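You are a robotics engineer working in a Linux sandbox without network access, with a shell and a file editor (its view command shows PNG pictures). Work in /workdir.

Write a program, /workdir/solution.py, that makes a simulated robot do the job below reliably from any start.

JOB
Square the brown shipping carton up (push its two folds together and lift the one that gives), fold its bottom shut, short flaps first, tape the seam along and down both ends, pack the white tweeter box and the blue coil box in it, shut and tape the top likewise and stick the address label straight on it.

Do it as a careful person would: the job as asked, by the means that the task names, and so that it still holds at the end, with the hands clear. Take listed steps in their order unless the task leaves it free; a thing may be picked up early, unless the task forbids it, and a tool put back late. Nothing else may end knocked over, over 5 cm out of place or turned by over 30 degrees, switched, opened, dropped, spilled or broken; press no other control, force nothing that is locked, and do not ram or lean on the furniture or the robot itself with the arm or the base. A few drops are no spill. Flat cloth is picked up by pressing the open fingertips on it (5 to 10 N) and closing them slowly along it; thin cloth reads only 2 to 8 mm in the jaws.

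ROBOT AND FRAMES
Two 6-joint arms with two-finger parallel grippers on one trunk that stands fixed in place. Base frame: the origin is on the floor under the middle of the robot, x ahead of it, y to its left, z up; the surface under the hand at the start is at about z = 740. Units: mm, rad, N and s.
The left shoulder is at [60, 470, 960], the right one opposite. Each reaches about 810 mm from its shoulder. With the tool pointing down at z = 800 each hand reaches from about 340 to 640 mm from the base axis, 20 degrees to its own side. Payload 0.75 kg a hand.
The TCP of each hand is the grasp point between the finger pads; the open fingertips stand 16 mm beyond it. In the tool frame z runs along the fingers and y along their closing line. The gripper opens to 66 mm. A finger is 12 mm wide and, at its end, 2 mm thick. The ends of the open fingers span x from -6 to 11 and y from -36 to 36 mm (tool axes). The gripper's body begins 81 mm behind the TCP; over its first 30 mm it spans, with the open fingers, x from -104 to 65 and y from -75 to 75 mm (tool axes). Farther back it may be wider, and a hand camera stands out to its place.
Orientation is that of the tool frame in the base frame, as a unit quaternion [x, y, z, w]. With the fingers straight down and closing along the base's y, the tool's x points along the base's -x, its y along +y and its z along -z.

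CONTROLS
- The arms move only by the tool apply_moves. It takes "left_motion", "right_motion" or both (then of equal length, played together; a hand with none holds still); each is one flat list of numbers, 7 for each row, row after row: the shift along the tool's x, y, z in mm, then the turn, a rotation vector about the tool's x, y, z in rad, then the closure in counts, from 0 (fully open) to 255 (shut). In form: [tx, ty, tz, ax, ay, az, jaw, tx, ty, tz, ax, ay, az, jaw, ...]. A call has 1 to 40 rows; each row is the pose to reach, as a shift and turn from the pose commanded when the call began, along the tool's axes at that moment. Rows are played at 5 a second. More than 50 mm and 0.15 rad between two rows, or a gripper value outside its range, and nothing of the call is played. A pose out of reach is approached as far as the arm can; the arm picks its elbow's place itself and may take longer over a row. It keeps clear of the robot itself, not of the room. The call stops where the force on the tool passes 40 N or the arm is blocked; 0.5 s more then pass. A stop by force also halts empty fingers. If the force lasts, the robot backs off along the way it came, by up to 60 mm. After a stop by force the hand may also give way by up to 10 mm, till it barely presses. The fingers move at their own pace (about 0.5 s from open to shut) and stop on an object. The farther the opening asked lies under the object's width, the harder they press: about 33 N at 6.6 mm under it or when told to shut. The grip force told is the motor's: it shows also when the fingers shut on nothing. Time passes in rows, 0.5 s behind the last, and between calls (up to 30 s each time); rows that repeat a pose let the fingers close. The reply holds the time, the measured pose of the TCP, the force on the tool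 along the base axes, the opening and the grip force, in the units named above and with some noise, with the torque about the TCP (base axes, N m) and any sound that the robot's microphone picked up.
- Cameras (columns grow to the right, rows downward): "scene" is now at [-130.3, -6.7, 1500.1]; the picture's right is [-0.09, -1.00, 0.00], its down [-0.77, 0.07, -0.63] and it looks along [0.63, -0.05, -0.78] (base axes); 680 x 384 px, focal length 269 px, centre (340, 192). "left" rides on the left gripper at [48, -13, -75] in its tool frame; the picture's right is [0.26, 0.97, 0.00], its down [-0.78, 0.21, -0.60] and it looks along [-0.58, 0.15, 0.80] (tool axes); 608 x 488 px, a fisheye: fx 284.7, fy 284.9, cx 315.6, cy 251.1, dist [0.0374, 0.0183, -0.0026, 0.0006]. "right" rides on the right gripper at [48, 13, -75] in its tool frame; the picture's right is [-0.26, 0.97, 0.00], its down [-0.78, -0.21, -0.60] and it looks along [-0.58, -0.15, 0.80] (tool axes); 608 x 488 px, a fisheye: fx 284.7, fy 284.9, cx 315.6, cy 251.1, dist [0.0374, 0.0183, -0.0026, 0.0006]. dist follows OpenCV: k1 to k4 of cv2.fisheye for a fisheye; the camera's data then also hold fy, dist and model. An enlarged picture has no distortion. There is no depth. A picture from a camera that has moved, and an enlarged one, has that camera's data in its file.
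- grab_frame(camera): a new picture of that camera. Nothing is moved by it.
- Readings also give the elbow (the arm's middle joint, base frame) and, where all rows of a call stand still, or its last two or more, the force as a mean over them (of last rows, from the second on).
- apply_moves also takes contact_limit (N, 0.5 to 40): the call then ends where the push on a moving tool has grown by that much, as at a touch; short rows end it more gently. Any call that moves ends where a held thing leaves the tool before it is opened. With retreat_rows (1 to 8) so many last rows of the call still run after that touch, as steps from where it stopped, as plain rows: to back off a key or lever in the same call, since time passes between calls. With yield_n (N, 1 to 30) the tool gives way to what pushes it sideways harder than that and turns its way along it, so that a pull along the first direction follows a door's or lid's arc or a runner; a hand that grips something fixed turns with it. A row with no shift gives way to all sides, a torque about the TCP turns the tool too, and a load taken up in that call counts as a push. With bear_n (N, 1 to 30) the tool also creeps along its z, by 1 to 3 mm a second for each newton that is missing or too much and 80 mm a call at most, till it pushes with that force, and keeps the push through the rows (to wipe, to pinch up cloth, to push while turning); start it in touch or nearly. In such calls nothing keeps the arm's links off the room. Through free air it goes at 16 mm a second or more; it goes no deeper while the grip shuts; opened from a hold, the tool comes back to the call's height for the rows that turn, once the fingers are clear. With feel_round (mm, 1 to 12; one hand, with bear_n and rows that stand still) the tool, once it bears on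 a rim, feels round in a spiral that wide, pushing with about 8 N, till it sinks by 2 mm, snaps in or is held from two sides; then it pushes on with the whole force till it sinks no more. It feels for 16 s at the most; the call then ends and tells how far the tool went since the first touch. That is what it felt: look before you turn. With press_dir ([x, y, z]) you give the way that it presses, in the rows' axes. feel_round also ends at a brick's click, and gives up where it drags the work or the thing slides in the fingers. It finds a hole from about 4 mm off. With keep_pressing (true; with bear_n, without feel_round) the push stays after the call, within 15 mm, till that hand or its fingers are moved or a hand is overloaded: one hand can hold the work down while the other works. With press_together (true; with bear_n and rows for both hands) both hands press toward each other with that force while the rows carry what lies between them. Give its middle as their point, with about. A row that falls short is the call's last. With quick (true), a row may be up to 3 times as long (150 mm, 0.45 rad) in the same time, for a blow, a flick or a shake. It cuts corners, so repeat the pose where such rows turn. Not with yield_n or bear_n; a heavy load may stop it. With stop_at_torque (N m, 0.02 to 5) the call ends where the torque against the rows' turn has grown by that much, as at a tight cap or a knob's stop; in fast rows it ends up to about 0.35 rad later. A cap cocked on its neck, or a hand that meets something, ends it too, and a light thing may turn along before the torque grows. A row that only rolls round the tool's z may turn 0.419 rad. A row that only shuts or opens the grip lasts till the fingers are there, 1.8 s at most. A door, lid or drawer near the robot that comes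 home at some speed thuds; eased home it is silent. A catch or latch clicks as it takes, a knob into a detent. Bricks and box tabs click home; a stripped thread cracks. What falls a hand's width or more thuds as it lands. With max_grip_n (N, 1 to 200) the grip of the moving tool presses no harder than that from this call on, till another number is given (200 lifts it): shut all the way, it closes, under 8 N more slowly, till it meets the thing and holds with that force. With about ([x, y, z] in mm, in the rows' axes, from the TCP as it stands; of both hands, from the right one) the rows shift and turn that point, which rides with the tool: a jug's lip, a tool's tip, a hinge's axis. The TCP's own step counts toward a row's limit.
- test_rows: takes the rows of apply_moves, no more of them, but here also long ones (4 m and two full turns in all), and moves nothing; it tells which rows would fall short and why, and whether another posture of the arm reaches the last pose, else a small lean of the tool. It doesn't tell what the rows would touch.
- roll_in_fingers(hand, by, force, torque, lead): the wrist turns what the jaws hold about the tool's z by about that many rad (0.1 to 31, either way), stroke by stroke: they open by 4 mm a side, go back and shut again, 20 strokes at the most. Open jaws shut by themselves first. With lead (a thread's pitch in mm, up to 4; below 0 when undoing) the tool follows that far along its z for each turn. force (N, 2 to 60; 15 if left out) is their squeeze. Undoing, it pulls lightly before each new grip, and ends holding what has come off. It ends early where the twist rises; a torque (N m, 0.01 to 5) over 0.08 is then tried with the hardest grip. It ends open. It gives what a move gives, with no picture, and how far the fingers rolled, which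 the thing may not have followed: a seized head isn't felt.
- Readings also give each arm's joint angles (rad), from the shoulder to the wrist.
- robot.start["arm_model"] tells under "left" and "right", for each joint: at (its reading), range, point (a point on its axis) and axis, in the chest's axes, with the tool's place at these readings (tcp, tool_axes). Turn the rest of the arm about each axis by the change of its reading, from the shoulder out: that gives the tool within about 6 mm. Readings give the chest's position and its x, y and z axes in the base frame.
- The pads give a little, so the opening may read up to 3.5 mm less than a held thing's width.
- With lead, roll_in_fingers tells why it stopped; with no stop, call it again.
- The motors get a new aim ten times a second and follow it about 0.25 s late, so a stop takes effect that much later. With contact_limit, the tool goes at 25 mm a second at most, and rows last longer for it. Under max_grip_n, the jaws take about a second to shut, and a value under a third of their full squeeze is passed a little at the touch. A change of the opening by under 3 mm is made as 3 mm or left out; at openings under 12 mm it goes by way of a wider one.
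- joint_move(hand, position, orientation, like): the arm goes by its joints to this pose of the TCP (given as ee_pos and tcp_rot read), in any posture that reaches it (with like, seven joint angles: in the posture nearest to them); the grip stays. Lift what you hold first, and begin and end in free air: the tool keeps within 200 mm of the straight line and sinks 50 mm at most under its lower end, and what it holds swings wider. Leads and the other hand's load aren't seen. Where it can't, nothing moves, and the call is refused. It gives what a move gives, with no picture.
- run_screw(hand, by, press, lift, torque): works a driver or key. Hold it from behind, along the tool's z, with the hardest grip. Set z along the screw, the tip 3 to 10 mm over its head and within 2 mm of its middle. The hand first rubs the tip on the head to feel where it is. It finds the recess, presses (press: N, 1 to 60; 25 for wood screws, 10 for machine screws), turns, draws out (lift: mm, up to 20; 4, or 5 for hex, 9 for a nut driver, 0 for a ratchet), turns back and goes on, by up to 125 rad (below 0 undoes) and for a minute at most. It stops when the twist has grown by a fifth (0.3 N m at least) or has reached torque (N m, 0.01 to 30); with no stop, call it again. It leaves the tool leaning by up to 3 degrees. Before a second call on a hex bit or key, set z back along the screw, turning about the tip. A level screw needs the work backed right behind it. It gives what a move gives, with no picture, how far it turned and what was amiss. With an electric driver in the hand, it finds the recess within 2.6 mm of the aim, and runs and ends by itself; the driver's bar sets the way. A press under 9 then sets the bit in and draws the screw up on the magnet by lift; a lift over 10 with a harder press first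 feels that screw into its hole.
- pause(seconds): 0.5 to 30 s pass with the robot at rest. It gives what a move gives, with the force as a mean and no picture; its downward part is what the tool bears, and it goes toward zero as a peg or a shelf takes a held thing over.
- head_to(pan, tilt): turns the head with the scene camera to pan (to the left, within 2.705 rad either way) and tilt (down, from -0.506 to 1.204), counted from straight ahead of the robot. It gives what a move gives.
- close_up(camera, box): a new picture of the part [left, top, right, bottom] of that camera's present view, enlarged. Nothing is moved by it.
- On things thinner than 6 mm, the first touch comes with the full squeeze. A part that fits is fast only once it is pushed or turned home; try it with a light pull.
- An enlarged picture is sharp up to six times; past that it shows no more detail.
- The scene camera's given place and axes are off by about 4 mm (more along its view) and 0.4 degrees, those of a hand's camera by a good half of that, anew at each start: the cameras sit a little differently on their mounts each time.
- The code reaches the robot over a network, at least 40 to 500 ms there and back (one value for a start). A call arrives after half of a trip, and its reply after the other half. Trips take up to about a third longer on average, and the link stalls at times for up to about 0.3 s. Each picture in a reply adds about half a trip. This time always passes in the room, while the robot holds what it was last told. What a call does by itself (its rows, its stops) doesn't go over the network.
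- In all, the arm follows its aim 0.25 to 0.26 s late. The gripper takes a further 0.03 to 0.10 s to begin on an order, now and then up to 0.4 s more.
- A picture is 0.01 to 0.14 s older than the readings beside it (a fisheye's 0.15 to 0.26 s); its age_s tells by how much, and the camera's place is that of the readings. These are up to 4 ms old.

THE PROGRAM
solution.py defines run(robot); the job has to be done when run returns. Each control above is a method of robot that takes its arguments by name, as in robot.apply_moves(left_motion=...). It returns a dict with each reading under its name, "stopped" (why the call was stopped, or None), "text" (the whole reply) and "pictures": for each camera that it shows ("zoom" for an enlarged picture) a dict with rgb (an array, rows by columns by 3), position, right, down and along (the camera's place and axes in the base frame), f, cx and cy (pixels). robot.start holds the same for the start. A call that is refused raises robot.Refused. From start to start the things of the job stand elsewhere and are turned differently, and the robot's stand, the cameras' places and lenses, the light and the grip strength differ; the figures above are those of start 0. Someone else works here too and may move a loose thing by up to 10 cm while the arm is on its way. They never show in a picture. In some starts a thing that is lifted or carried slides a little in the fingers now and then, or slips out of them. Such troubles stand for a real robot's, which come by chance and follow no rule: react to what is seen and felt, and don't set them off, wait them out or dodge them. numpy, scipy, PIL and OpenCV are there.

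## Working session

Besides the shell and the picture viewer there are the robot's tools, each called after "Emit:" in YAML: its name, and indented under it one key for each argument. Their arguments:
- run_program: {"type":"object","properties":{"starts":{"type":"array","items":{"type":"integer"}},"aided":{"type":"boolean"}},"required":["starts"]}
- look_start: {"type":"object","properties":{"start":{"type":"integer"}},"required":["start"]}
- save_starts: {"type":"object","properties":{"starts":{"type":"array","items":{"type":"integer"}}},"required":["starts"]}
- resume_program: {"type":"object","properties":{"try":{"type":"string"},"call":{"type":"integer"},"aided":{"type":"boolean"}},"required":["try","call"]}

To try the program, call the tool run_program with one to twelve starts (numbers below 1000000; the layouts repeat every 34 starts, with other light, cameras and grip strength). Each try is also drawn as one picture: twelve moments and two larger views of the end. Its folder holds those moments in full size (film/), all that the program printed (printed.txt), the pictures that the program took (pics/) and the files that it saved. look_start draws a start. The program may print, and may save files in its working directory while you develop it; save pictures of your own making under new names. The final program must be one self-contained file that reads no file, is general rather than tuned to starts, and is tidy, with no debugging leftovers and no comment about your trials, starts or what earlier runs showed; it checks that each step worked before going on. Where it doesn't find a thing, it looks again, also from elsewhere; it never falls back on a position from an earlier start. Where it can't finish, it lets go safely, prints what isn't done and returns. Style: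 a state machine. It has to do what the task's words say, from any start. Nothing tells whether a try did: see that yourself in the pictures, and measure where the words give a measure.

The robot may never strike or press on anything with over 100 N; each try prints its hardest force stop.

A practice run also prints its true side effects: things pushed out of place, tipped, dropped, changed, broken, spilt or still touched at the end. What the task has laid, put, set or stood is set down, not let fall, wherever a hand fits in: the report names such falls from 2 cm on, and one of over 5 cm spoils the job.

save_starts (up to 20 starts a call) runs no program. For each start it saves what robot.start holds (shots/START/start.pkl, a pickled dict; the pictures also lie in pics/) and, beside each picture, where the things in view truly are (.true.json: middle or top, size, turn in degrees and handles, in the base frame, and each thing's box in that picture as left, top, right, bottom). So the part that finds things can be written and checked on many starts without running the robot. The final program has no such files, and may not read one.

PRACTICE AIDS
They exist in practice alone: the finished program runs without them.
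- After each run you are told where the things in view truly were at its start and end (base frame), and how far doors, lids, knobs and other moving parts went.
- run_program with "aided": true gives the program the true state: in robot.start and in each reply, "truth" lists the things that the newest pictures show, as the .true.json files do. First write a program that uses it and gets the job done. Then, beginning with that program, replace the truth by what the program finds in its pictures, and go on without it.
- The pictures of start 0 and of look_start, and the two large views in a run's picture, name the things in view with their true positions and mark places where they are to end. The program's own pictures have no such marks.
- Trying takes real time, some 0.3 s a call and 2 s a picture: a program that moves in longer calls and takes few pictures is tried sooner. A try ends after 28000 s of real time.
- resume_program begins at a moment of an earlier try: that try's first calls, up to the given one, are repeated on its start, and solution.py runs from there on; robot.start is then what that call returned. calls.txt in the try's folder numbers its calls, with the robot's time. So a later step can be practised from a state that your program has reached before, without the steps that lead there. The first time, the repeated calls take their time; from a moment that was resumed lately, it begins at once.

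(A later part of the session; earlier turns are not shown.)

```bash
cd /workdir; cat src/h_job.py
```

```text
# ---------------------------------------------------------------- the job

STEPS = SQUARE, BOTTOM, PACK, TOP, STICK, TIDY = ('square the carton', 'shut the bottom', 'pack the boxes', 'shut the top',
                                                  'stick the label on straight', 'put the tray back')
CREASE_HEIGHTS = 9, 7.5, 10.5       # a fold gives only if it is pushed at the crease between its two layers
FOLD_ARC = (20, 22), (28, 16), (36, 12), (45, 9), (55, 7), (65, 5), (76, 4), (86, 3)      # its angle, and the push in mm
TRIES, STROKES = 8, 13
# After trouble a state begins anew, or these earlier ones do.
FALLBACK = {**dict.fromkeys(('push_open', 'take_fold', 'raise_fold', 'overbend', 'stand_up', 'fold_short', 'fold_long', 'lay_over'),
                            'find_carton'),
            **dict.fromkeys(('take_gun', 'tape', 'topple_gun', 'fetch_gun', 'shove_gun'), 'find_gun'), 'check_tape': 'hold_flaps',
            **dict.fromkeys(('take_label', 'lay_label'), 'find_label')}


def arrived(room_at, here, goal, strokes):
    """Whether the carton has room enough here; the more strokes it has taken, the less will do."""
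    return room_at(here) > (0 if strokes and apart(here, goal) < 15 else max(3 - strokes / 3, 0))


class Job:
    """The state machine. Each state does one step, checks it and returns the next state; after trouble the hands
    let go and the state begins anew, with a fresh look."""

    def __init__(self, robot):
        self.rig = Rig(robot)
        self.scene = Scene(self.rig)
        self.planner = Planner(self.scene)
        self.things, self.arms = self.scene.things, self.rig.arms
        self.on_flaps = True            # the carton stands on its top flaps while its bottom is shut
        self.halves = 0                 # how many halves of the seam are taped
        self.stroked = False            # tape has been laid, but not looked at
        self.attempt = 0                # how often the present state has been tried before
        self.packed = []
        self.tray_home = self.gun_home = self.held_gun = self.way_down = self.pinch = self.aside = None
        self.done = set()

    def run(self, state):
        tries = collections.Counter()
        while state:
            step = state.__name__, self.on_flaps, self.halves, len(self.packed)
            self.attempt = tries[step]
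            tries[step] += 1
            if self.attempt == TRIES:
                break
            try:
                state = state()
            except Exception as trouble:        # whatever went wrong, the hands let go safely
                print(f'{state.__name__}: {trouble}')
                self.let_go()
                state = getattr(self, FALLBACK.get(state.__name__, state.__name__))
        with contextlib.suppress(Trouble):
            if TIDY not in self.done and self.tray_home is not None:
                self.tidy_up()
        with contextlib.suppress(Trouble):
            self.scene.park(*HANDS)
        left = [step for step in STEPS if step not in self.done]
        print(f'Not done: {", ".join(left)}.' if left else 'The job is done.')

    def let_go(self):
        """Sets down what the right hand holds; opens the fingers a little, draws the hands back and parks them."""
        right = self.arms[RIGHT]
        for attempt in range(5):
            with contextlib.suppress(Trouble):
                if right.holds and self.held_gun and attempt < 3:
                    self.rig.move({RIGHT: [right.pose._replace(gap=0) if attempt else drawn_back(right.pose)]})
                    self.lay_gun_down()
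                elif right.holds:
                    self.rig.advance(RIGHT, -Z, 240, step=5)
                    self.rig.grip(RIGHT, min(right.gap + 25, OPEN))
                    self.rig.shift(RIGHT, Z * 60)
        self.held_gun, self.scene.free_hands = None, HANDS
        things = [TABLE_TOP, *self.scene.solids()]
        near = {hand: arm.pose._replace(gap=min(arm.gap + 12, OPEN)) for hand, arm in self.arms.items()
                if clearance(hull(arm.pose), things) < 40}
        for poses in (near, {hand: drawn_back(pose) for hand, pose in near.items()}) if near else ():
            with contextlib.suppress(Trouble):
                self.rig.move({hand: [pose] for hand, pose in poses.items()}, max_grip_n=200)
        for hand in HANDS:
            with contextlib.suppress(Trouble):
                self.scene.park(hand)
                self.rig.take_over(hand)

    # ------------------------------------------------------------ what several states need

    @property
    def carton(self):
        return self.things[CARTON].values

    @property
    def unpacked(self):
        return [name for name in BOXES if name not in self.packed]

    def lying(self, values):
        return Thing(functools.partial(lying_carton, shut=BOTTOM in self.done), values, [10], 4)

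    def standing(self, values, on_flaps, short=0, long=0):
        return Thing(functools.partial(standing_carton, on_flaps=on_flaps), [*values[:3], short, short, long, long, 90], [8, 8, 8, 8, 5])

    def reach_for(self, name, planner):
        def plan_for(values):
            rating, plan = planner(values)
            check(rating > -1, f'the {name} is out of reach')
            return plan

        return self.scene.reach_for(name, plan_for)

    def locate_tray(self):
        """Finds the tray, and the boxes that it has taken along."""
        before = self.things[PARTS_TRAY].values
        values = self.scene.locate(PARTS_TRAY).values
        for name in self.unpacked:
            self.things[name].values = self.things[name].values + values - before
            self.scene.glance(name, SCENE, reach=30)
        return values

    def slide_tray(self, goal):
        """The left hand slides the tray, with what is in it, to the goal."""
        start = self.things[PARTS_TRAY].values
        if norm((goal - start)[:2]) < 12:
            return
        plan = self.reach_for(PARTS_TRAY, lambda values: self.planner.sliding(values, vec(*goal[:2], values[2])))
        self.rig.move(part(plan, 1, 2))
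        self.rig.settle(LEFT)
        self.rig.move(part(plan, 2, 3), step=6)
        left = self.arms[LEFT]
        if left.tip[1] < self.scene.left - 25:
            check(self.rig.advance(LEFT, -Z, 22, lag=2.5, step=2), 'the fingertips do not find the table')
        else:       # at the table's edge a push would tip the tray
            self.rig.shift(LEFT, Z * np.clip(TABLE + 5 - left.tip[2], -8, 0), step=3)
        for _ in range(4):      # if the outer finger catches on the table's edge, the hand rises a little
            if self.rig.grip(LEFT, 0, 15) < 11:
                break
            self.rig.shift(LEFT, Z * (2.5 + max(left.lag[2], 0)), plan[LEFT][2].gap)
        check(2 < left.gap < 11, "the tray's rim was missed")
        self.rig.carry(LEFT, [shifted(plan[LEFT][3], Z * (left.aim.place - plan[LEFT][2].place)[2])], step=8)
        self.rig.grip(LEFT, 17)
        self.rig.move(part(plan, 4))
        self.things[PARTS_TRAY].values = vec(*goal[:2], start[2])
        for name in self.unpacked:
            self.things[name].values = self.things[name].values + at(goal - start, 0)
        self.scene.park(LEFT)
        check(norm((self.locate_tray() - goal)[:2]) < 15, 'the tray did not come along')

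    def squeeze(self, plan):
        """The left hand comes to its wall, and the right one presses the carton against it; gives the rest of the plan."""
        self.rig.move(part(plan, 1, 2))
        self.rig.settle(*HANDS)
        self.rig.move({LEFT: plan[LEFT][2:3]}, step=4)
        gone = self.rig.advance(RIGHT, unit(plan[RIGHT][2].place - plan[RIGHT][1].place), 44, lag=7, against=LEFT)
        check(gone, 'the fingertips do not meet the carton')
        tips = {hand: np.array([pose.place + pose.axes @ TIP for pose in poses]) for hand, poses in plan.items()}
        ways = [unit(right - left) * (gone - 14) for left, right in zip(tips[LEFT], tips[RIGHT])]
        return {LEFT: plan[LEFT][3:], RIGHT: [shifted(pose, -way) for pose, way in zip(plan[RIGHT], ways)][3:]}

    def bring(self, room_at, spots, what):
        """Unless there is room where the carton stands, slides and turns it, stroke by stroke, to a spot with room."""
        carrying, goal = functools.partial(self.planner.carrying, on_flaps=self.on_flaps), None
        for strokes in range(STROKES):
            if arrived(room_at, self.scene.locate(CARTON).values[:3], goal, strokes):
                return
            if goal is None:
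                if self.planner.free(body(WORK_SPOTS[0]), CARTON, FEEDER) < 12:
                    self.slide_tray(self.planner.tray_away(self.locate_tray()))
                goal = choose(spots, lambda spot: least(rating(spot) for rating in (self.planner.stands, room_at)), what)
            end = self.planner.stroke(self.carton[:3], goal, TURNING_SPOTS, body, carrying)
            plan = self.squeeze(self.reach_for(CARTON, lambda values: carrying(values[:3], end)))
            self.rig.move(part(plan, 0, -1), step=8, angle=0.07)
            self.things[CARTON].values[:3] = end
            self.rig.move(part(plan, -1), step=20)
        raise Trouble('the carton does not come to its spot')

    def bring_to_work(self):
        self.bring(functools.partial(self.planner.work_room, on_flaps=self.on_flaps), WORK_SPOTS, 'fold and tape the carton')

    def check_shut(self, hand):
        """The long flaps are shut if the fingertips that press on them are at the height of the walls."""
        height = self.arms[hand].tip[2] - wall_middle(self.on_flaps) - LONG_HINGE
        check(-8 < height < 10, 'the long flaps do not lie shut')

    # ------------------------------------------------------------ states: squaring up

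    def survey(self):
        for hand in HANDS:
            self.rig.take_over(hand)
        self.things.clear()
        self.scene.park(*HANDS)
        self.rig.turn_head(-0.35, 0.85)
        self.scene.survey()
        self.scene.calibrate()
        self.tray_home, self.gun_home = (self.scene.locate(name).values.copy() for name in (PARTS_TRAY, TAPE_GUN))
        return self.make_room

    def make_room(self):
        self.slide_tray(self.planner.tray_away(self.locate_tray()))
        return self.lay_out

    def lay_out(self):
        """Slides the flat carton to where both hands reach its folds."""
        goal = None
        for strokes in range(STROKES):
            if arrived(self.planner.flat_room, self.scene.locate(CARTON).values, goal, strokes):
                return self.push_open
            rating, goal = self.planner.flat_spot(self.carton)
            check(rating > 0, 'there is no room to square the carton')
            end = self.planner.stroke(self.carton, goal, FLAT_SPOTS, flat_carton, self.planner.dragging)
            plan = self.reach_for(CARTON, lambda values: self.planner.dragging(values, end))
            self.rig.move(part(plan, 1, 2))
            depths = {hand: self.rig.advance(hand, -Z, 36, lag=8 if hand == LEFT else 5.5) for hand in plan}
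            check(all(depths.values()), 'the fingertips do not meet the carton')
            plan = offset(plan, {hand: Z * (10 - depth) for hand, depth in depths.items()})
            self.rig.move(part(plan, 2, -1), step=8)
            self.things[CARTON].values = end
            self.rig.move(part(plan, -1), step=20)
        raise Trouble('the flat carton does not come to its spot')

    def flank(self, plan):
        """Takes the hands down beside the folds, the left one to the table."""
        self.rig.move(part(plan, 1, 2))
        self.rig.settle(*HANDS)
        check(self.rig.advance(LEFT, -Z, 21, lag=2.5), 'the left fingertips do not find the table')

    def push_open(self):
        """Pushes the folds together, and lifts the right one as it gives."""
        self.flank(self.reach_for(CARTON, lambda values: self.planner.squaring(opened(values, 0))))
        frame, left, right = Frame(opened(self.carton, 0)), self.arms[LEFT], self.arms[RIGHT]
        check(self.rig.advance(RIGHT, -Z, 21, lag=2.5), 'the right fingertip does not find the table')
        level = right.tip[2] + CREASE_HEIGHTS[self.attempt % len(CREASE_HEIGHTS)]
        self.rig.shift(RIGHT, Z * (level - right.aim.place[2] - (right.aim.axes @ TIP)[2]))
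        self.rig.settle(RIGHT)
        check(self.rig.advance(RIGHT, -frame.u, 60, lag=14, stall=0.3, level=level), 'the folds were missed')
        fold = (left.aim.place + left.aim.axes @ TIP - frame.middle) @ frame.u
        self.things[CARTON] = self.lying([*frame(fold + LENGTH / 2 + 2)[:2], frame.yaw, 28])
        span, lift = norm(right.tip - left.tip), [shifted(right.aim, Z * up - frame.u * push) for up, push in ((0, 0), (24, 0), (27, 7))]
        self.rig.move({RIGHT: lift[1:]}, step=4)
        self.rig.move({RIGHT: [on_arc(Frame(self.carton), shear, push) for shear, push in FOLD_ARC[:2]]}, step=10)
        if norm(right.tip - left.tip) > span - 3:
            self.rig.move({RIGHT: [*lift[1::-1], shifted(lift[0], frame.u * 25)]}, step=8)
            raise Trouble('the fold does not give')
        return self.raise_fold

    def take_fold(self):
        """Takes up the carton again where it has sprung back, part of the way or all of it."""
        if self.carton[3] < 12:
            self.things[CARTON] = Thing(flat_carton, vec(*Frame(self.carton)(WIDTH / 2)[:2], self.carton[2]))
            return self.lay_out
        self.flank(self.reach_for(CARTON, self.planner.squaring))
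        self.rig.move({RIGHT: [on_arc(Frame(self.carton), self.carton[3], push, -5) for push in (-8, 12)]}, step=4)
        return self.raise_fold

    def raise_fold(self):
        frame = Frame(self.carton)
        self.rig.move({RIGHT: [on_arc(frame, shear, push) for shear, push in FOLD_ARC if shear >= min(self.carton[3] + 5, 86)]}, step=10)
        self.carton[3] = 86
        check(self.scene.glance(CARTON, SCENE, reach=30) and self.carton[3] > 70, 'the carton has not risen')
        return self.overbend

    def overbend(self):
        """Bends the creases well past square, and holds them there, so that they spring back to square."""
        frame, right = Frame(self.carton), self.arms[RIGHT]
        check(self.rig.advance(RIGHT, -Z, 30, lag=4, step=2), 'the finger does not meet the carton')
        pressed, found = (pose.place - on_arc(frame, self.carton[3], 0).place for pose in (right.aim, right.pose))
        self.rig.shift(LEFT, Z * 8 - frame.u * 10)
        self.scene.park(LEFT)
        self.rig.move({RIGHT: [shifted(on_arc(frame, shear, 0), pressed) for shear in range(90, 111, 5)]}, step=10)
        # The crease would close on the outer fingertip, so the inner one takes over.
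        self.rig.move({RIGHT: [shifted(on_wall(frame, shear, tilt=tilt), found) for shear, tilt in ((114, 0), (120, -8), (130, -8))]}, step=8)
        self.rig.advance(RIGHT, -Z, 20, lag=2.5, step=2)
        self.rig.wait(90)
        self.rig.move({RIGHT: [shifted(on_wall(frame, shear, up), found) for shear, up in ((128, 0), (115, 0), (100, 2), (90, 70))]}, step=10)
        self.carton[3] = 90
        check(self.scene.glance(CARTON, SCENE) and abs(self.carton[3] - 90) < 8, 'the carton is not square')
        self.done.add(SQUARE)
        return self.stand_up

    def find_carton(self):
        """Looks how the carton has come to rest, and goes on from there."""
        self.scene.park(*HANDS)
        place, upended = self.carton[:3], BOTTOM not in self.done
        if SQUARE not in self.done:
            cases = [(self.lying([*place, shear]), self.take_fold) for shear in (5, 30, 55, 85)]
        elif upended or PACK in self.done:
            cases = [(self.standing(place, upended), self.fold_short), (self.lying([*place, 90]), self.stand_up),
                     *((self.standing(place, upended, 90, long), self.fold_long) for long in (0, SPRUNG))]
        else:
            cases = [(self.standing(place, False), self.pack), (self.lying([*place, 90]), self.stand_up),
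                     (self.standing(place, True, 90, 90), self.lay_over)]
        state = cases[self.scene.seek(CARTON, *(thing for thing, _ in cases), reach=200, turns=48)][1]
        self.on_flaps = upended or state == self.lay_over
        return state

    def stand_up(self):
        """Takes the lying carton by its upper long flap, and stands it with that end up."""
        goal = self.planner.standing_spot(self.carton, self.on_flaps)
        plan = self.reach_for(CARTON, lambda values: self.planner.raising(values, goal, self.on_flaps))
        self.rig.move(part(plan, 1, 2))
        self.rig.settle(RIGHT)
        self.rig.move(part(plan, 2, 3))
        self.rig.move(part(plan, 3, 4), step=5, rest=5, max_grip_n=200)
        check(0.8 < self.arms[RIGHT].gap < 12, 'the flap was missed')
        self.things[CARTON] = self.standing(goal, self.on_flaps)
        self.rig.carry(RIGHT, plan[RIGHT][4:7], step=10, angle=0.07)
        self.rig.advance(RIGHT, -Z, 70, step=4)
        self.rig.grip(RIGHT, 30)
        self.rig.shift(RIGHT, Z * 75)
        self.scene.park(RIGHT)
        check(self.scene.glance(CARTON, SCENE), 'the carton does not stand')
        return self.fold_short if self.on_flaps else self.pack

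    # ------------------------------------------------------------ states: shutting an end

    def fold_short(self):
        self.bring_to_work()
        plan = self.reach_for(CARTON, lambda values: self.planner.short_flaps(values, self.on_flaps))
        self.rig.move(part(plan, 1, 2), max_grip_n=200)
        self.rig.settle(*HANDS)
        self.rig.move(part(plan, 2, -5), step=8)
        for k in (-5, -4, -3):
            with contextlib.suppress(Stopped):
                self.rig.move(part(plan, k, k + 1), rest=4)
        self.rig.move(part(plan, -3), step=15)
        self.carton[3:5] = 90
        return self.fold_long

    def fold_long(self):
        plan = self.reach_for(CARTON, lambda values: self.planner.long_flaps(values, self.on_flaps))
        self.rig.move(part(plan, 1, 2))
        self.rig.settle(*HANDS)
        self.rig.move(part(plan, 2), step=6)
        for hand in HANDS:
            self.rig.advance(hand, -Z, 30, lag=2.5)
            self.check_shut(hand)
        clear = wall_middle(self.on_flaps) + LONG_HINGE + 78
        self.rig.move({hand: [raised(hand, arm.aim, clear, 0)] for hand, arm in self.arms.items()})
        return self.hold_flaps

    def hold_flaps(self):
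        """Brings the half of the seam that is not taped to the right, and holds the flaps down with the left hand."""
        self.carton[5:7] = 90 if self.halves else SPRUNG
        self.scene.park(RIGHT)
        self.bring_to_work()
        self.scene.park(RIGHT)
        plan = self.reach_for(CARTON, lambda values: (0, {LEFT: [hold_pose(values, self.on_flaps, up) for up in (75, 15)]}))
        self.rig.settle(LEFT)
        self.rig.move(part(plan, 1), step=8)
        self.rig.advance(LEFT, -Z, 51, lag=9)
        self.check_shut(LEFT)
        self.carton[5:7] = 90
        return self.take_gun

    def take_gun(self):
        self.scene.free_hands = [RIGHT]
        plan = self.reach_for(TAPE_GUN, self.planner.arming)
        check(self.scene.glance(CARTON, SCENE, reach=30), 'the carton is not where it was held')
        if apart(self.things[TAPE_GUN].values, self.gun_home) > 50:
            self.gun_home = self.things[TAPE_GUN].values[:3]
        self.raise_gun(plan, gun_plan(self.gun_home))
        return self.tape

    def grip_handle(self, plan):
        self.rig.move({RIGHT: [shifted(plan[RIGHT][1], Z * 15)]}, step=7)
        self.rig.settle(RIGHT)
        self.rig.move(part(plan, 1, 2), step=5)
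        check(15 < self.rig.grip(RIGHT, 0) < 30, "the tape gun's handle was missed")

    def raise_gun(self, plan, way_down):
        self.grip_handle(plan)
        del self.things[TAPE_GUN]
        self.held_gun, self.way_down = IN_LINE, way_down[RIGHT][::-1]
        self.rig.carry(RIGHT, plan[RIGHT][2:], step=15, angle=0.08, rest=4)

    def lay_gun_down(self):
        *arc, down, above = self.way_down
        self.rig.carry(RIGHT, [*arc, down._replace(gap=0)], step=15, angle=0.08)
        self.rig.grip(RIGHT, OPEN)
        self.things[TAPE_GUN], self.held_gun = Thing(resting_gun, self.gun_home), None
        self.rig.move({RIGHT: [above]})

    def tape(self):
        """Tapes from the middle of the seam to its right end, and down that end."""
        for stretch in ROLLER_WAY:
            check(self.arms[RIGHT].holds, 'the tape gun is not in the hand')
            seen = self.scene.measure(RIGHT, self.held_gun, gun)
            if stretch is ALONG_SEAM:       # pressed down, the gun gives, as it should; only its sideways drift is made up for
                axle = self.held_gun.axes[:, 2]
                seen = shifted(self.held_gun, axle * (axle @ (seen.place - self.held_gun.place)))
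            self.held_gun = seen
            self.rig.move(roller_plan(self.carton, self.on_flaps, seen, stretch, range(0, 13, 3)), step=8, angle=0.06, rest=4)
        self.stroked = True
        self.lay_gun_down()
        self.rig.move({LEFT: [hold_pose(self.carton, self.on_flaps, 70)]})
        self.scene.free_hands = HANDS
        return self.check_tape

    def find_gun(self):
        """Looks how the gun has come to rest, in case it has slipped from the hand."""
        self.scene.park(*HANDS)
        self.scene.seek(TAPE_GUN, *(Thing(resting_gun, [*self.gun_home, *rest], [4, 8]) for rest in GUN_RESTS), reach=330)
        values = self.things[TAPE_GUN].values
        values[2] = wrap(values[2])
        if values[4]:
            return self.topple_gun
        if values[3] or apart(values, self.gun_home) > 40:
            return self.fetch_gun
        return self.check_tape if self.stroked else self.hold_flaps

    def topple_gun(self):
        plan = self.reach_for(TAPE_GUN, self.planner.toppling)
        self.rig.move(part(plan, 1, 2))
        self.rig.settle(RIGHT)
        self.rig.move(part(plan, 2), step=8)
        return self.find_gun

    def fetch_gun(self):
        """Takes the gun up and lays it on its plate: in its place, or turned if the wrist cannot do it in one go."""
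        lying = self.things[TAPE_GUN].values

        def ways(roll, swing):
            return self.planner.fetching(lying, roll), self.planner.fetching(self.gun_home + Z * swing, roll + lying[3])

        options = [(roll, swing) for swing in (0, 45, -45, 90, -90) for roll in (lying[3], lying[3] + 180)]
        room_left, (roll, swing) = best(options, lambda option: min(rating for rating, _ in ways(*option)), 2)
        if room_left < 0:
            return self.shove_gun
        way_down = ways(roll, swing)[1][1]
        self.raise_gun(self.reach_for(TAPE_GUN, lambda values: self.planner.fetching(values, roll)), way_down)
        self.scene.travel(RIGHT, self.way_down[0])
        self.lay_gun_down()
        return self.find_gun

    def shove_gun(self):
        plan = self.reach_for(TAPE_GUN, lambda values: self.planner.shoving(values, self.gun_home))
        self.grip_handle(plan)
        self.rig.move(part(plan, 2, -1), step=8, rest=7)
        self.rig.move(part(plan, -1))
        return self.find_gun

    def check_tape(self):
        self.stroked = False
        frame = Frame(self.scene.locate(CARTON).values)
        top = wall_middle(self.on_flaps) - TABLE + LONG_HINGE
        self.scene.travel(RIGHT, view_pose(self.carton, self.on_flaps), rest=6)
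        seam = [frame(along, 0, top) for along in range(0, int(LENGTH / 2 + CARD), 3)]
        end = [frame(LENGTH / 2 + CARD, 0, top - down) for down in range(0, 41, 3)]
        check(taped(self.rig.look(RIGHT), seam + end, frame.v), 'the tape does not cover the seam and the end')
        self.halves += 1
        if self.halves == 1:
            self.carton[2] -= 180
            return self.hold_flaps
        self.halves = 0
        self.done.add(BOTTOM if self.on_flaps else TOP)
        return self.lay_over if self.on_flaps else self.take_label

    def lay_over(self):
        self.bring(lambda carton: self.planner.lying_spot(carton)[0] * 2, TIPPING_SPOTS, 'lay the carton over')
        lying = self.planner.lying_spot(self.carton[:3])[1]
        plan = self.squeeze(self.reach_for(CARTON, lambda values: self.planner.tipping(values, lying)))
        self.rig.move(plan, step=8, angle=0.06)
        for hand in HANDS:      # a fingertip that has dug into the card comes free as the fingers open
            self.rig.grip(hand, OPEN)
        self.on_flaps = False
        self.things[CARTON] = self.lying(lying)
        self.scene.park(*HANDS)
        check(self.scene.glance(CARTON, SCENE), 'the carton does not lie on its side')
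        return self.stand_up

    # ------------------------------------------------------------ states: packing and labelling

    def pack(self):
        name = self.unpacked[0]
        floor = TABLE + 4 + sum(BOXES[other][2] for other in self.packed)
        self.scene.locate(CARTON)
        self.slide_tray(self.planner.tray_near(self.locate_tray(), self.carton))
        plan = self.reach_for(name, lambda values: self.planner.packing(name, values, self.carton, floor))
        self.rig.move({RIGHT: [shifted(plan[RIGHT][1], Z * 32)]})
        self.rig.settle(RIGHT)
        self.rig.move(part(plan, 1, 2), step=6)
        check(abs(self.rig.grip(RIGHT, 0, 10) - BOXES[name][0]) < 5, f'the {name} box was missed')
        self.rig.carry(RIGHT, plan[RIGHT][2:6], step=15)
        check(abs(self.arms[RIGHT].gap - BOXES[name][0]) < 5, f'the {name} box has slipped')
        self.rig.move(part(plan, 6), step=3)
        self.rig.grip(RIGHT, OPEN)
        self.rig.move({RIGHT: [plan[RIGHT][4]._replace(gap=OPEN)]})
        self.packed.append(name)
        del self.things[name]
        if self.unpacked:
            return self.pack
        self.done.add(PACK)
        return self.fold_short

    def take_label(self):
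        self.scene.park(*HANDS)
        self.things[CARTON] = Thing(shut_carton, self.carton[:3])
        feeder = self.scene.locate(FEEDER).values
        pinches = collections.deque(self.planner.pinches(feeder))
        pinches.rotate(-self.attempt)
        for self.aside in (0, 35):      # the label goes left of the middle only if there is no other way
            labelling = functools.partial(self.planner.labelling, feeder=feeder, pinches=pinches, aside=self.aside)
            if any(self.planner.stands(spot) > 0 and labelling(spot)[0] > 0.4 for spot in LABEL_SPOTS):
                break
        self.bring(lambda carton: labelling(carton)[0], LABEL_SPOTS, 'stick the label on')
        self.pinch = labelling(self.carton)[1]
        plan = self.reach_for(FEEDER, lambda values: self.planner.peeling(values, *self.pinch, *self.things[CARTON].solids))
        self.rig.move(part(plan, 1, 2))
        self.rig.settle(LEFT)
        self.rig.move(part(plan, 2, 3), step=4)
        self.rig.grip(LEFT, 0)
        self.rig.move(part(plan, 4), step=5)
        return self.lay_label

    def lay_label(self):
        """The left hand lays the label down as the cameras guide it; the right one holds it while the left lets go."""
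        held, roll = pinched(*self.pinch), self.pinch[1]
        spot = label_spot(self.carton, self.aside)
        self.scene.travel(LEFT, self.planner.laying(spot, held, roll)[1][LEFT][0], skeleton(label(*held[:2])))
        self.scene.travel(RIGHT, view_pose(spot, False))
        check(self.scene.glance(CARTON, SCENE, RIGHT), 'the carton is not in its place')
        spot = label_spot(self.carton, self.aside)
        for _ in range(2):
            self.rig.settle(LEFT)
            held = self.scene.measure(LEFT, held, label)
            plan = self.planner.laying(spot, held, roll)[1]
            self.rig.move(part(plan, 0, 1), rest=4)
        self.rig.move(part(plan, 1, 6), step=4)
        self.scene.travel(RIGHT, dab_pose(spot, 20, 70))
        self.dab(spot, 20)
        self.rig.move(part(plan, 6), step=4)
        self.scene.park(LEFT)
        self.rig.shift(RIGHT, Z * 50)
        self.things[STUCK_LABEL] = Thing(stuck_label, spot)
        return self.press_label

    def find_label(self):
        """Looks whether the label is still on the feeder, or on the carton by now; else it should be in the hand."""
        self.scene.park(*HANDS)
        if self.scene.glance(FEEDER, SCENE) or not self.pinch:
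            return self.take_label
        self.things[STUCK_LABEL] = Thing(stuck_label, label_spot(self.scene.locate(CARTON).values, self.aside))
        if self.scene.glance(STUCK_LABEL, SCENE, reach=40):
            return self.press_label
        del self.things[STUCK_LABEL]
        return self.lay_label

    def press_label(self):
        self.scene.park(RIGHT)
        check(self.scene.glance(STUCK_LABEL, SCENE, reach=40), 'the label is not on the carton')
        spot = self.things[STUCK_LABEL].values
        self.scene.travel(RIGHT, dab_pose(spot, 48, 50))
        for along in (48, -15, -48):
            self.dab(spot, along)
            self.rig.shift(RIGHT, Z * 30)
        self.scene.park(RIGHT)
        self.scene.locate(CARTON)
        check(self.scene.glance(STUCK_LABEL, SCENE, reach=40), 'the label is not on the carton')
        if abs(self.things[STUCK_LABEL].yaw - self.carton[2]) < 5:
            self.done.add(STICK)
        return self.tidy_up

    def dab(self, spot, along):
        self.rig.move({RIGHT: [dab_pose(spot, along, 25), dab_pose(spot, along, 8)]})
        self.rig.advance(RIGHT, -Z, 24, lag=3)

    def tidy_up(self):
        self.scene.park(RIGHT)
        self.slide_tray(self.tray_home)
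        self.done.add(TIDY)


def run(robot):
    job = Job(robot)
    job.run(job.survey)
```

```bash
cd /workdir; cat src/g_planner.py
```

```text
# ---------------------------------------------------------------- choosing spots and postures

IN_LINE = Pose(vec(4, -37, 242), np.stack([Z, Y, -X], 1))     # the roller and the gun's axes, in the tool's axes
# The roller's way, in stretches. Each station: its place along the seam, its height over it, and the gun's lean.
ALONG_SEAM = [(20, -3, 22), (124, -3, 22), (132, 25, 45), (145, 0, 80)]
ROLLER_WAY = ([(80, 60, 35), (-20, 45, 25)], [(-20, 30, 22)], [(-20, -3, 22), (8, -3, 22)], ALONG_SEAM, [(138, -13, 80)],
              [(105, -13, 80), (105, -32, 80), (105, 25, 80), (150, 25, 62), (235, 10, 35)])


def grid(*ranges):
    return [vec(*values) for values in itertools.product(*ranges)]


def nearest(spots, values):
    return sorted(spots, key=lambda spot: apart(spot, values))


FLAP_PINCHES = [(0, 50), (12, 50), (24, 50), (33, 45)]
PRESS_POINTS = grid((-155, -80, 0, 80, 155), (-95, 0, 95))
FLAT_SPOTS = grid(range(350, 480, 20), range(-400, -230, 30), [0])
WORK_SPOTS = nearest(grid(range(312, 400, 12), range(-220, -130, 10), (-85, -92, -99)), vec(345, -185, -92))
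LABEL_SPOTS = nearest(grid(range(315, 380, 15), range(-240, -150, 20), (-100, -90, -80, -70)), WORK_SPOTS[0])
LABEL_SPOTS += grid((320, 335), (-255, -270), (-70, -60))
TIPPING_SPOTS = WORK_SPOTS + grid((335, 320), [-265], [-82])
TURNING_SPOTS = grid((335, 360, 385), (-190, -220, -250), [0]) + grid((318, 338, 355), (-265, -290), [0])


def body(carton):
    """The standing carton as one solid."""
    return placed(carton, TABLE, [((0, 0, 90), block(LENGTH + 2 * CARD, WIDTH + 2 * CARD, 180), None)])


class Planner:
    """Chooses where the work is done and how the hands are held. Ratings count degrees, or steps of 2 mm."""

    def __init__(self, scene):
        self.scene = scene
        self.turned = True      # the carton's last stroke did not only shift it

    def spare(self, plan, *but):
        """The least room along a plan: for the joints, and between the hands and all but the named things."""
        return min(ease(plan), clearance(swept(plan), self.scene.obstacles(*but)) / 2)

    def free(self, solids, *but):
        """The room between these solids and the robot, or all but the named things."""
        others, points = self.scene.obstacles(*but), skeleton(solids)
        return min(clearance(points, [*others, ROBOT_BODY]), clearance(skeleton(others), solids)) / 2

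    def suit(self, planner, options, *but):
        """The plan in which each hand has the option that suits it; with its rating."""
        plans = [planner(*option) for option in options]
        rated = {hand: best((plan[hand] for plan in plans), lambda poses: self.spare({hand: poses}, *but)) for hand in plans[0]}
        return min(rating for rating, _ in rated.values()), {hand: poses for hand, (_, poses) in rated.items()}

    def sliding(self, start, goal):
        options = itertools.product((15, 22), (90, -90))
        return self.suit(functools.partial(rim_plan, start, goal), options, PARTS_TRAY, *BOXES)

    def dragging(self, start, goal):
        """The right hand slides the flat carton; to turn it, both hands press on it as far apart as they can."""
        def pressing(hand, points):
            options = itertools.product(points, (-60, -85) if hand == LEFT else (80,), (35, 43), (90, -90))
            plans = (drag_plan(hand, start, goal, *option) for option in options)
            return best(plans, lambda plan: self.spare(plan, CARTON), 5)

        if abs(goal[2] - start[2]) < 5:
            return pressing(RIGHT, [vec(0, 0)])
        frames = [Frame(start + (goal - start) * share) for share in (0, 0.33, 0.66, 1)]
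        points = [point for point in PRESS_POINTS if min(frame(*point)[0] for frame in frames) > max(self.scene.front + 15, 255)]
        near = min(points, key=lambda point: max(norm(frame(*point) - SHOULDER[LEFT]) for frame in frames), default=vec(0, 0))
        left = pressing(LEFT, [near, near * (1.09, 1)])
        if left[0] < 0:
            return left
        right = pressing(RIGHT, sorted((point for point in points if 170 < norm(point - near) < 320), key=lambda point: -norm(point - near)))
        return min(left[0], right[0]), {**left[1], **(right[1] or {})}

    def squaring(self, lying):
        return self.suit(functools.partial(square_plan, lying), itertools.product((0, 20, 35), (41, 35)), CARTON)

    def raising(self, lying, goal, on_flaps):
        return self.suit(functools.partial(raise_plan, lying, goal, on_flaps), FLAP_PINCHES, CARTON)

    def short_flaps(self, carton, on_flaps):
        return self.suit(functools.partial(short_flap_plan, carton, on_flaps), [(28,), (35,)], CARTON)

    def long_flaps(self, carton, on_flaps):
        return self.suit(functools.partial(long_flap_plan, carton, on_flaps), [()], CARTON)

    def carrying(self, start, goal, on_flaps):
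        options = itertools.product((33, 44), (0, 30), (0, 180))
        return self.suit(functools.partial(carry_plan, start, goal, 120 if on_flaps else 85), options, CARTON)

    def tipping(self, carton, lying):
        options = itertools.product((33, 38), (45, 30, 15, 5), (90, -90))
        return self.suit(functools.partial(tip_plan, carton, lying), options, CARTON)

    def arming(self, values):
        return self.suit(functools.partial(gun_plan, values), [()], TAPE_GUN)

    def fetching(self, values, roll):
        """The way to take up the gun wherever it lies."""
        return self.suit(functools.partial(gun_plan, values, roll), [(None,), (110,), (180,), (250,), (320,), (30,)], TAPE_GUN)

    def shoving(self, values, home):
        """The way to slide the gun toward its place, as far as it goes."""
        start, (tape, _, plate, *_) = values[:3], resting_gun(values)
        grips = [grip for grip in itertools.product((0, 20, -20), (0, 20, 35, -35), (0, -15, -25, 25, 45), (0, 180))
                 if clearance(skeleton([tape, plate]), gripper(shove_plan(start, start, *grip)[RIGHT][1])) > 3]

        def plan(share):
            way = vec(*(home - start)[:2], wrap(home[2] - start[2])) * share
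            passed = min(self.free(resting_gun([*start + way * gone, *values[3:]]), TAPE_GUN) for gone in (0.5, 1))
            rating, shove = self.suit(functools.partial(shove_plan, start, start + way), grips, TAPE_GUN)
            return min(rating + 1.5, passed + 5), shove

        return best(map(plan, (1, 0.6, 0.3)), lambda rated: rated[0], 2)[1]

    def toppling(self, values):
        """The way to tip the upright gun over: onto its plate, if it can be taken up from there."""
        frame, solids = Frame(values), resting_gun(values)

        def plan(side):
            fall, edge = turn(frame.u, 90 * side), at(solids[0].place, TABLE) - frame.v * side * 24
            tape, handle, *rest = (solid._replace(place=edge + fall @ (solid.place - edge), axes=fall @ solid.axes) for solid in solids)
            fetch = max(self.fetching(at(handle.place, azimuth(handle.axes[:, 0])), roll)[0] for roll in (0, 180))
            options = [(0, 35), (35, 40), (-35, 40), (0, 20), (70, 35), (-70, 35), (0, 0), (180, 0)]
            rating, push = self.suit(functools.partial(topple_plan, edge, -frame.v * side), options, TAPE_GUN)
            landing = min(self.free([tape, handle, *rest], TAPE_GUN) + 10, (tape.place[0] - self.scene.front) / 2)
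            return min(rating, landing, max(fetch, 0.5)), push

        return best(map(plan, (1, -1)), lambda rated: rated[0], 4)[1]

    def packing(self, name, values, carton, floor):
        options = itertools.product((20, 15), (90, -90))
        return self.suit(functools.partial(pack_plan, name, values, carton, floor), options, CARTON, PARTS_TRAY, *BOXES)

    def peeling(self, values, swing, roll, *solids):
        """The way to take the label, clear of these solids in place of the carton."""
        def rating(plan):
            return min(self.spare(plan, FEEDER, CARTON), clearance(swept(plan), [ROBOT_BODY, *solids]) / 2)

        return best((peel_plan(values, swing, roll, tilt) for tilt in (55, 47, 40)), rating)

    def stands(self, carton):
        """The room for the standing carton; it may overhang the table a little."""
        return min(self.free(body(carton), CARTON), (carton[0] - self.scene.front - 35) / 2)

    def tray_room(self, start, goal):
        def ratings():
            yield min(self.scene.left - 36 - goal[1], skeleton(tray(goal))[:, 0].min() - self.scene.front + 45) / 2
            for share in (1, 0.66, 0.33):
                yield self.free(tray(start + (goal - start) * share), PARTS_TRAY, *BOXES) * 2
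            yield self.sliding(start, goal)[0]

        return least(ratings())

    def tray_away(self, start):
        """The spot farthest to the left that the tray can be slid to."""
        far = 15 - skeleton(tray(start))[:, 1].min()
        spots = [start + vec(x, y, 0) for y in np.arange(far, 20, -12) for x in (0, -20)]
        rating, spot = best(spots, lambda goal: self.tray_room(start, goal), 6)
        return spot if rating > 0 else start

    def pinch_room(self, lying):
        return best(FLAP_PINCHES, lambda pinch: ease(part(raise_plan(lying, lying, True, *pinch), 0, 4)))[0]

    def flat_room(self, flat):
        """The room to square the flat carton at this spot, and to take it up from there. The left arm is a firm stop
        only along its reach."""
        def ratings():
            yield 31 - abs(flat[2] - azimuth(Frame(flat)(-FLAT_LENGTH / 2) - SHOULDER[LEFT]))
            yield (flat[0] - self.scene.front - 70) / 2
            yield self.free(flat_carton(flat), CARTON)
            bent = lying_carton(opened(flat, 134))      # if need be its flaps, which give, may brush a thing on the last stretch
            yield max(self.free(bent, CARTON), self.free(bent[::3] + lying_carton(opened(flat, 98)), CARTON) / 2.5)
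            yield self.pinch_room(opened(flat, 90))
            yield self.squaring(opened(flat, 0))[0]

        return least(ratings())

    def flat_spot(self, flat):
        """Where the flat carton is squared; with that spot's rating."""
        return best(nearest(grid(range(330, 480, 20), range(-420, -260, 20), (-88, -80, -72, -64, flat[2])), flat), self.flat_room)

    def work_room(self, carton, on_flaps):
        """The room to fold and tape the carton at this spot."""
        def ratings():
            yield 30 - abs(carton[2] + 90)
            yield self.stands(carton)
            yield self.long_flaps(carton, on_flaps)[0]
            yield self.short_flaps(carton, on_flaps)[0]
            for pivot in (turn(Y, -2), turn(Y, 13)):
                yield ease(roller_plan(carton, on_flaps, Pose(pivot @ IN_LINE.place, pivot @ IN_LINE.axes), sum(ROLLER_WAY, [])))

        return least(ratings())

    def standing_spot(self, lying, on_flaps):
        """Where the lying carton is stood: at the next work's spot, or as near to that as the hand carries it."""
        wanted = vec(max(345, self.scene.front + 60), -290, -90)
        if on_flaps:
            wanted = choose(WORK_SPOTS, lambda spot: self.work_room(spot, True), 'fold and tape the carton')
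        spots = [wanted] + nearest(grid(range(325, 400, 20), range(-290, -170, 20), [-90]), wanted)
        return choose(spots, lambda spot: least((self.stands(spot), self.raising(lying, spot, on_flaps)[0])), 'stand the carton up', 3)

    def stroke(self, start, goal, spots, model, planner):
        """Where the carton's next move ends: at the goal, else turned as far as can be, at a spot to go on from."""
        def ratings(begin, end):
            yield (end[0] - self.scene.front - 35) / 2
            for share in (1, 0.75, 0.5, 0.25):
                yield self.free(model(begin + (end - begin) * share), CARTON) * 2 + leeway
            yield planner(begin, end)[0]

        def rating(end):
            rated = least(ratings(start, end))
            if rated < 0 or end is goal:
                return rated + 2 * (rated > 0)
            onward = goal if abs(goal[2] - end[2]) < 1 else end + Z * np.clip(goal[2] - end[2], -30, 30)
            return min(rated, max(least(ratings(end - Z * way * 3, onward)), 0.1)) / (1 if self.turned or end[2] != start[2] else 100)

        turning, leeway = abs(goal[2] - start[2]), max(0, 6 - self.free(model(start), CARTON) * 2)
        way = np.sign(goal[2] - start[2])
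        ends = [at(spot, start[2] + way * angle) for angle in (*np.arange(min(turning, 100), 0, -10), 0) for spot in nearest(spots, goal)]
        chosen = choose([goal] * int(turning < 95) + [end for end in ends if apart(end, start) > 20], rating, 'move the carton', 3)
        self.turned = chosen[2] != start[2]
        return chosen

    def lying_spot(self, carton):
        """Where the carton is laid over, to be taken up by its other end; with that spot's rating."""
        def ratings(lying):
            yield (lying[0] - self.scene.front - 105) / 2
            yield self.free(lying_carton(lying, True), CARTON)
            yield self.pinch_room(lying)
            yield self.tipping(carton, lying)[0]

        spots = nearest(grid(range(360, 460, 20), range(-240, -150, 20), (-90, -100)), carton + X * 60)[:25]
        return best((np.r_[spot, 90] for spot in spots + grid((360, 345), (-260, -280), [-80])), lambda spot: least(ratings(spot)), 4)

    def laying(self, spot, held, roll):
        return best((lay_plan(spot, held, roll, tilt) for tilt in (49, 54, 43)), ease, 2)

    def labelling(self, carton, feeder, pinches, aside):
        """The pinch with room to take the label beside the carton and to lay it on, even if it turns in the fingers;
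        with its rating."""
        def ratings(swing, roll):
            yield self.peeling(feeder, swing, roll, *shut_carton(carton))[0] - 2
            for slip in (-4, 4, -13, 13):
                rating = self.laying(label_spot(carton, aside), pinched(swing + slip, roll), roll)[0] + 3
                yield rating if abs(slip) < 5 else max(rating, 0.5)

        return best(pinches, lambda pinch: least(ratings(*pinch)), 4)

    def pinches(self, feeder):
        """The straightest ways, as swing and roll, to take the label."""
        pinches = itertools.product((0, -10, 10, -20, -30), (90, -90))
        return list(itertools.islice((pinch for pinch in pinches if self.peeling(feeder, *pinch)[0] > 3), 4))

    def tray_near(self, start, carton):
        """The nearest spot for the tray at which the right hand can take the boxes that are left."""
        def ratings(goal):
            for name in set(BOXES) & set(self.scene.things):
                rating, plan = self.packing(name, self.scene.things[name].values + goal - start, carton, TABLE)
                yield min(rating, clearance(swept(part(plan, 0, 4)), body(carton)) / 2)
            if goal is not start:
                yield self.tray_room(start, goal)

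        spots = nearest([start + vec(x, y, 0) for y in range(-240, 100, 15) for x in (0, -20, -40)], start)
        return choose([start, *spots], lambda goal: least(ratings(goal)) + 3 * (goal is start), 'take the boxes', 5)
```

```bash
cd /workdir; cat src/d_rig.py; grep -n "def raise_plan" -A28 src/f_plans.py; grep -n "PLATFORM" src/*.py
```

```text
# ---------------------------------------------------------------- the robot

SCENE = 'scene'
SHOULDER_LIFT = np.eye(6)[1]


class Stopped(Trouble):
    """The robot ended a move early."""


def corrected(picture, errors):
    """The picture with its camera's true place. Errors: six joint offsets, then the mount's shift and turn."""
    read = true = Pose(np.zeros(3), np.eye(3))
    if picture['camera'] in HANDS:
        read, true = (forward(picture['camera'], picture['joints'] + offsets) for offsets in (0, errors[:6]))
    place, axes = picture['given']
    right, down, along = (true.axes @ matrix(errors[9:]) @ read.axes.T @ axes).T
    return {**picture, 'position': true.place + true.axes @ (read.axes.T @ (place - read.place) + errors[6:9]),
            'right': right, 'down': down, 'along': along}


class Arm:
    """One arm: the pose wanted (aim), the pose sent for it, and where the hand has got to."""

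    def __init__(self, hand, reply):
        self.hand, self.errors = hand, np.zeros(12)
        self.play = vec((0.12, 1.1, 0.38, 0.1, 0.2, 0.18), (0, -0.5, -0.1, 0, -0.1, 0))     # friction and sag
        self.read(reply)
        self.restart(OPEN)

    def read(self, reply):
        self.joints = np.delete(reply[self.hand + '_joint angles'], 2)
        self.gap, self.force = reply[self.hand + '_finger_gap'], vec(*reply[self.hand + '_ft_force'])
        self.reading = vec(*reply[self.hand + '_ee_pos']), vec(*reply[self.hand + '_tcp_rot'])

    def restart(self, gap):
        """After a stop the robot counts its rows from where the hand is."""
        self.aim, self.sent = self.pose._replace(gap=gap), forward(self.hand, self.joints)
        self.slack, self.trim = np.zeros(6), np.zeros((2, 6))

    def recalibrate(self, errors):
        self.aim = forward(self.hand, inverse(self.hand, self.aim) + (errors - self.errors)[:6])._replace(gap=self.aim.gap)
        self.errors = errors

    @property
    def pose(self):
        return forward(self.hand, self.joints + self.errors[:6])

    @property
    def tip(self):
        return self.pose.place + self.pose.axes @ TIP

    @property
    def lag(self):
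        return self.pose.place - self.aim.place

    @property
    def holds(self):
        return self.aim.gap == 0 and self.gap > 1.5

    def command(self, pose):
        """Takes a new aim, and gives the pose to send for it: one that leads by the joints' friction and sag."""
        q = inverse(self.hand, pose)
        travel = np.degrees(q - inverse(self.hand, self.aim))
        self.aim, self.slack = pose, np.clip(self.slack + np.clip(travel / 0.12, -1.2, 1.2), -1, 1)
        far = (norm(wrist(self.hand, pose)[:2]) - 450) / 100
        friction, sag = self.play + self.trim + np.outer((0.2, -0.3), SHOULDER_LIFT) * far
        lead = np.radians(self.slack * friction + sag)
        return forward(self.hand, q + lead - self.errors[:6])._replace(gap=pose.gap)

    def shortfall(self):
        """The friction and the sag that would explain what the hand, at rest in free air, misses its aim by."""
        miss = np.clip(np.degrees(inverse(self.hand, self.aim) - self.joints - self.errors[:6]), -1, 1)
        return vec(self.slack, np.ones(6)) * miss * (np.abs(self.slack) > 0.9), miss


class Rig:
    """The robot's controls, in the base frame and calibrated."""

    def __init__(self, robot):
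        self.robot = robot
        self.arms = {hand: Arm(hand, robot.start) for hand in HANDS}
        self.casts = {camera: colour_cast(picture) for camera, picture in robot.start['pictures'].items()}
        self.head_errors, self.view = np.zeros(12), None

    def call(self, control, **arguments):
        try:
            reply = getattr(self.robot, control)(**arguments)
        except self.robot.Refused as refusal:
            raise Trouble(f'{control} was refused: {refusal}') from None
        if 'left_joint angles' in reply:
            for arm in self.arms.values():
                arm.read(reply)
        return reply

    def take_over(self, hand):
        """A small move by the joints makes the robot count its rows from where the hand is."""
        place, rotation = self.arms[hand].reading
        place = place + Z * 10 + unit(at(SHOULDER[hand] - place, 0)) * 30
        self.call('joint_move', hand=hand, position=place.tolist(), orientation=rotation.tolist())
        self.arms[hand].restart(self.arms[hand].aim.gap)

    def wait(self, seconds):
        for part in np.diff(np.linspace(0, seconds, int(np.ceil(seconds / 30)) + 1)):
            self.call('pause', seconds=float(part))

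    def move(self, plan, step=12.0, angle=0.1, rest=2, **options):
        """Takes each hand of the plan through its poses, in time with the other, and rests there for some rows."""
        aims = {hand: [self.arms[hand].aim] for hand in plan}
        for goals in zip(*plan.values()):
            n = max(steps(aims[hand][-1], goal, step, angle) for hand, goal in zip(plan, goals))
            for path, goal in zip(aims.values(), goals):
                start = path[-1]
                goal = goal._replace(gap=start.gap) if goal.gap is None else goal
                path += [between(start, goal, k / n) for k in range(1, n + 1)]
        for hand, path in aims.items():
            limit = min(room(hand, path[0]), 0) - 3
            check(all(room(hand, pose) > limit for pose in path[1:]), f'the {hand} hand cannot follow its path')
        rows = {hand: [self.arms[hand].sent] for hand in plan}
        for poses in list(zip(*aims.values()))[1:]:
            goals = [self.arms[hand].command(pose) for hand, pose in zip(plan, poses)]
            n = max(steps(path[-1], goal, 48, 0.145) for path, goal in zip(rows.values(), goals))
            for path, goal in zip(rows.values(), goals):
                path += [between(path[-1], goal, k / n) for k in range(1, n + 1)]
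        rows = {hand: path[1:] + path[-1:] * rest for hand, path in rows.items()}
        for first in range(0, len(rows[hand]), 40):
            self.send({hand: path[first:first + 40] for hand, path in rows.items()}, options)

    def send(self, rows, options):
        motions = {}
        for hand, path in rows.items():
            place, axes, _ = self.arms[hand].sent
            motions[hand + '_motion'] = [float(x) for pose in path for x in (
                *(axes.T @ (pose.place - place)), *rotvec(axes.T @ pose.axes), round(255 * (1 - pose.gap / OPEN)))]
        reply = self.call('apply_moves', **motions, **options)
        short = re.search(r'(\w+) hand out of reach.*?row (\d+)(?:.*?short by ([\d.]+) mm)?', reply['text'])
        for hand, arm in self.arms.items():
            if reply['stopped'] or short and hand in rows:
                arm.restart(rows[hand][-1].gap if hand in rows else arm.aim.gap)
        if reply['stopped']:
            raise Stopped(reply['stopped'])
        for hand, path in rows.items():
            self.arms[hand].sent = path[int(short[2]) - 1 if short else -1]
        if short:       # the robot counts its next rows from as far as the arm could go
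            arm = self.arms[short[1]]
            arm.sent = shifted(arm.sent, -unit(wrist(arm.hand, arm.sent)) * float(short[3] or 0))
            raise Stopped(short[0])

    def carry(self, hand, poses, **options):
        """Takes a hand that holds something through the poses; after a stop it goes on from where it is."""
        arm, path = self.arms[hand], filled([self.arms[hand].aim, *poses])[1:]
        for _ in range(2):
            with contextlib.suppress(Stopped):
                return self.move({hand: poses}, **options)
            check(arm.holds, f'the {hand} hand has lost what it held')
            poses = path[np.argmin([norm(pose.place - arm.aim.place) for pose in path]):]
        self.move({hand: poses}, **options)

    def shift(self, hand, by, gap=None, **options):
        self.move({hand: [shifted(self.arms[hand].aim, by, gap)]}, **options)

    def grip(self, hand, gap, force=200):
        """Opens or shuts the fingers, and gives the opening that they have come to."""
        self.shift(hand, 0, gap, rest=7, max_grip_n=force)
        return self.arms[hand].gap

    def settle(self, *hands):
        for _ in range(3):
            off = [self.arms[hand] for hand in hands if norm(self.arms[hand].lag) > 1.5]
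            if not off:
                break
            for arm in off:
                change, miss = arm.shortfall()
                arm.trim += 0.4 * change
                arm.slack = np.where(np.abs(miss) > 0.12, np.sign(miss), arm.slack)
            self.move({arm.hand: [arm.aim] for arm in off})

    def advance(self, hand, way, distance, lag=4.0, step=3.0, stall=0.6, against=None, level=None):
        """Moves a hand along the way till it stalls, missing that share of each step, and has fallen behind by `lag`;
        gives how far, or None. What a hand that it presses against gives way counts too. Till they touch, the
        fingertips are kept at the `level`."""
        def behind():
            return ((self.arms[against].lag if against else 0) - self.arms[hand].lag) @ way

        if way[2] < -0.9:       # near its shoulder an arm is much stiffer upward
            give = (norm((self.arms[hand].tip - SHOULDER[hand])[:2]) / 450) ** 2 / 2.5
            step, lag = min(step, 10 * give), min(lag, 17 * give)
        free = behind()
        for gone in np.arange(step, distance + step, step):
            before = behind()
            rise = 0.6 * np.clip(level - self.arms[hand].tip[2], -3, 3) if level and before - free < 1 else 0
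            self.shift(hand, way * step + Z * rise, rest=1)
            if gone == step or behind() - before < stall * step:
                free = behind()
            if behind() - free > lag or self.arms[hand].force[2] > 28:
                return gone
        return None

    def turn_head(self, pan, tilt):
        self.call('head_to', pan=pan, tilt=tilt)
        self.view = self.look(SCENE)

    def look(self, camera, points=None):
        """A calibrated picture; the scene camera zooms in on the points."""
        if points is None or camera != SCENE:
            picture = self.call('grab_frame', camera=camera)['pictures'][camera]
        else:
            pixels, size = project(self.view, points), vec(*self.view['rgb'].shape[1::-1])
            half = size / 2 * np.clip((np.ptp(pixels, axis=0) + 24) / size, 1 / 5, 1).max()
            middle = np.clip((pixels.min(0) + pixels.max(0)) / 2, half, size - half)
            box = [int(round(x)) for x in (*(middle - half), *(middle + half))]
            picture = self.call('close_up', camera=camera, box=box)['pictures']['zoom']
        axes = np.stack([picture['right'], picture['down'], picture['along']], 1)
        picture = {**picture, 'camera': camera, 'cast': self.casts[camera], 'given': (vec(*picture['position']), axes), 'maps': {}}
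        if camera == SCENE:
            return corrected(picture, self.head_errors)
        return corrected({**picture, 'joints': self.arms[camera].joints}, self.arms[camera].errors)
66:def raise_plan(lying, goal, on_flaps, swing, tilt):
67-    """The right hand takes the lying tube by its upper long flap, turns that end up, and stands it at the goal."""
68-    start, end = Frame(lying), Frame(goal)
69-
70-    def pinch(across, up, gap):
71-        return put(start(WIDTH * cos(lying[3]) / 2, across, WIDTH + 3 + up), tool(start.yaw + 90, tilt, -90) @ turn(Y, swing), gap)
72-
73-    def hang(up, lean):
74-        return put(end(0, WIDTH / 2, wall_middle(on_flaps) - TABLE + 88 + up), tool(end.yaw + 90, lean, -90) @ turn(Y, swing), 0)
75-
76-    held, high = pinch(-92, 22, 0), hang(75 if on_flaps else 110, -8)
77-    lifted = shifted(held, Z * (high.place[2] - held.place[2]) * 0.75)
78-    return {RIGHT: [pinch(-135, 70, OPEN), pinch(-143, 0, OPEN), pinch(-88, 0, OPEN), held,
79-                    between(lifted, high, 0.3), high, hang(40, -5), hang(0, -5), hang(90, 0)]}
80-
81-
82-def short_flap_plan(carton, on_flaps, tilt):
83-    """Each hand's inner finger folds a short flap in; then the fingers close over flap and wall to crease it."""
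84-    frame, hinge = Frame(carton), wall_middle(on_flaps) - TABLE + SHORT_HINGE
85-    stations = [(-25, 120, OPEN), (-16, 56, OPEN)]
86-    stations += [(54 * sin(a) - 2 * cos(a), 54 * cos(a) + 2 * sin(a), OPEN) for a in (*range(0, 121, 15), 130)]
87-    stations += [(26, -36, 30), (16, -36, 20), (42, -30, OPEN), (50, 10, OPEN), (45, 110, OPEN)]
88-    plan = {}
89-    for hand, side, lean in ((LEFT, -1, tilt), (RIGHT, 1, 12)):
90-        axes = turn(frame.u, 12) @ tool(frame.yaw + 90 + 90 * side, lean, 90 * side)
91-        inner = -np.sign(axes[:, 1] @ frame.u) * side
92-        plan[hand] = [put(frame(side * (LENGTH / 2 - inward), 15, hinge + up), axes, gap, TIP + Y * inner * gap / 2)
93-                      for inward, up, gap in stations]
94-    return plan
src/a_geometry.py:147:PLATFORM = vec(180, 0, 833)
src/a_geometry.py:200:    platform = np.maximum(points[:, 0] - PLATFORM[0], points[:, 2] - PLATFORM[2]).min() - 5
src/e_scene.py:8:ROBOT_BODY = Solid(PLATFORM - vec(300, 0, 30), np.eye(3), block(600, 1200, 60), None)
```

```bash
cd /workdir; ls runs/139_start208 | head; grep -n "stand_up" runs/139_start208/log.txt | head; 
```

```text
calls.txt
film
film.png
fit10.pkl
fit103.pkl
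fit104.pkl
fit109.pkl
fit12.pkl
fit129.pkl
fit130.pkl
122:STATE stand_up 245 t=0
```

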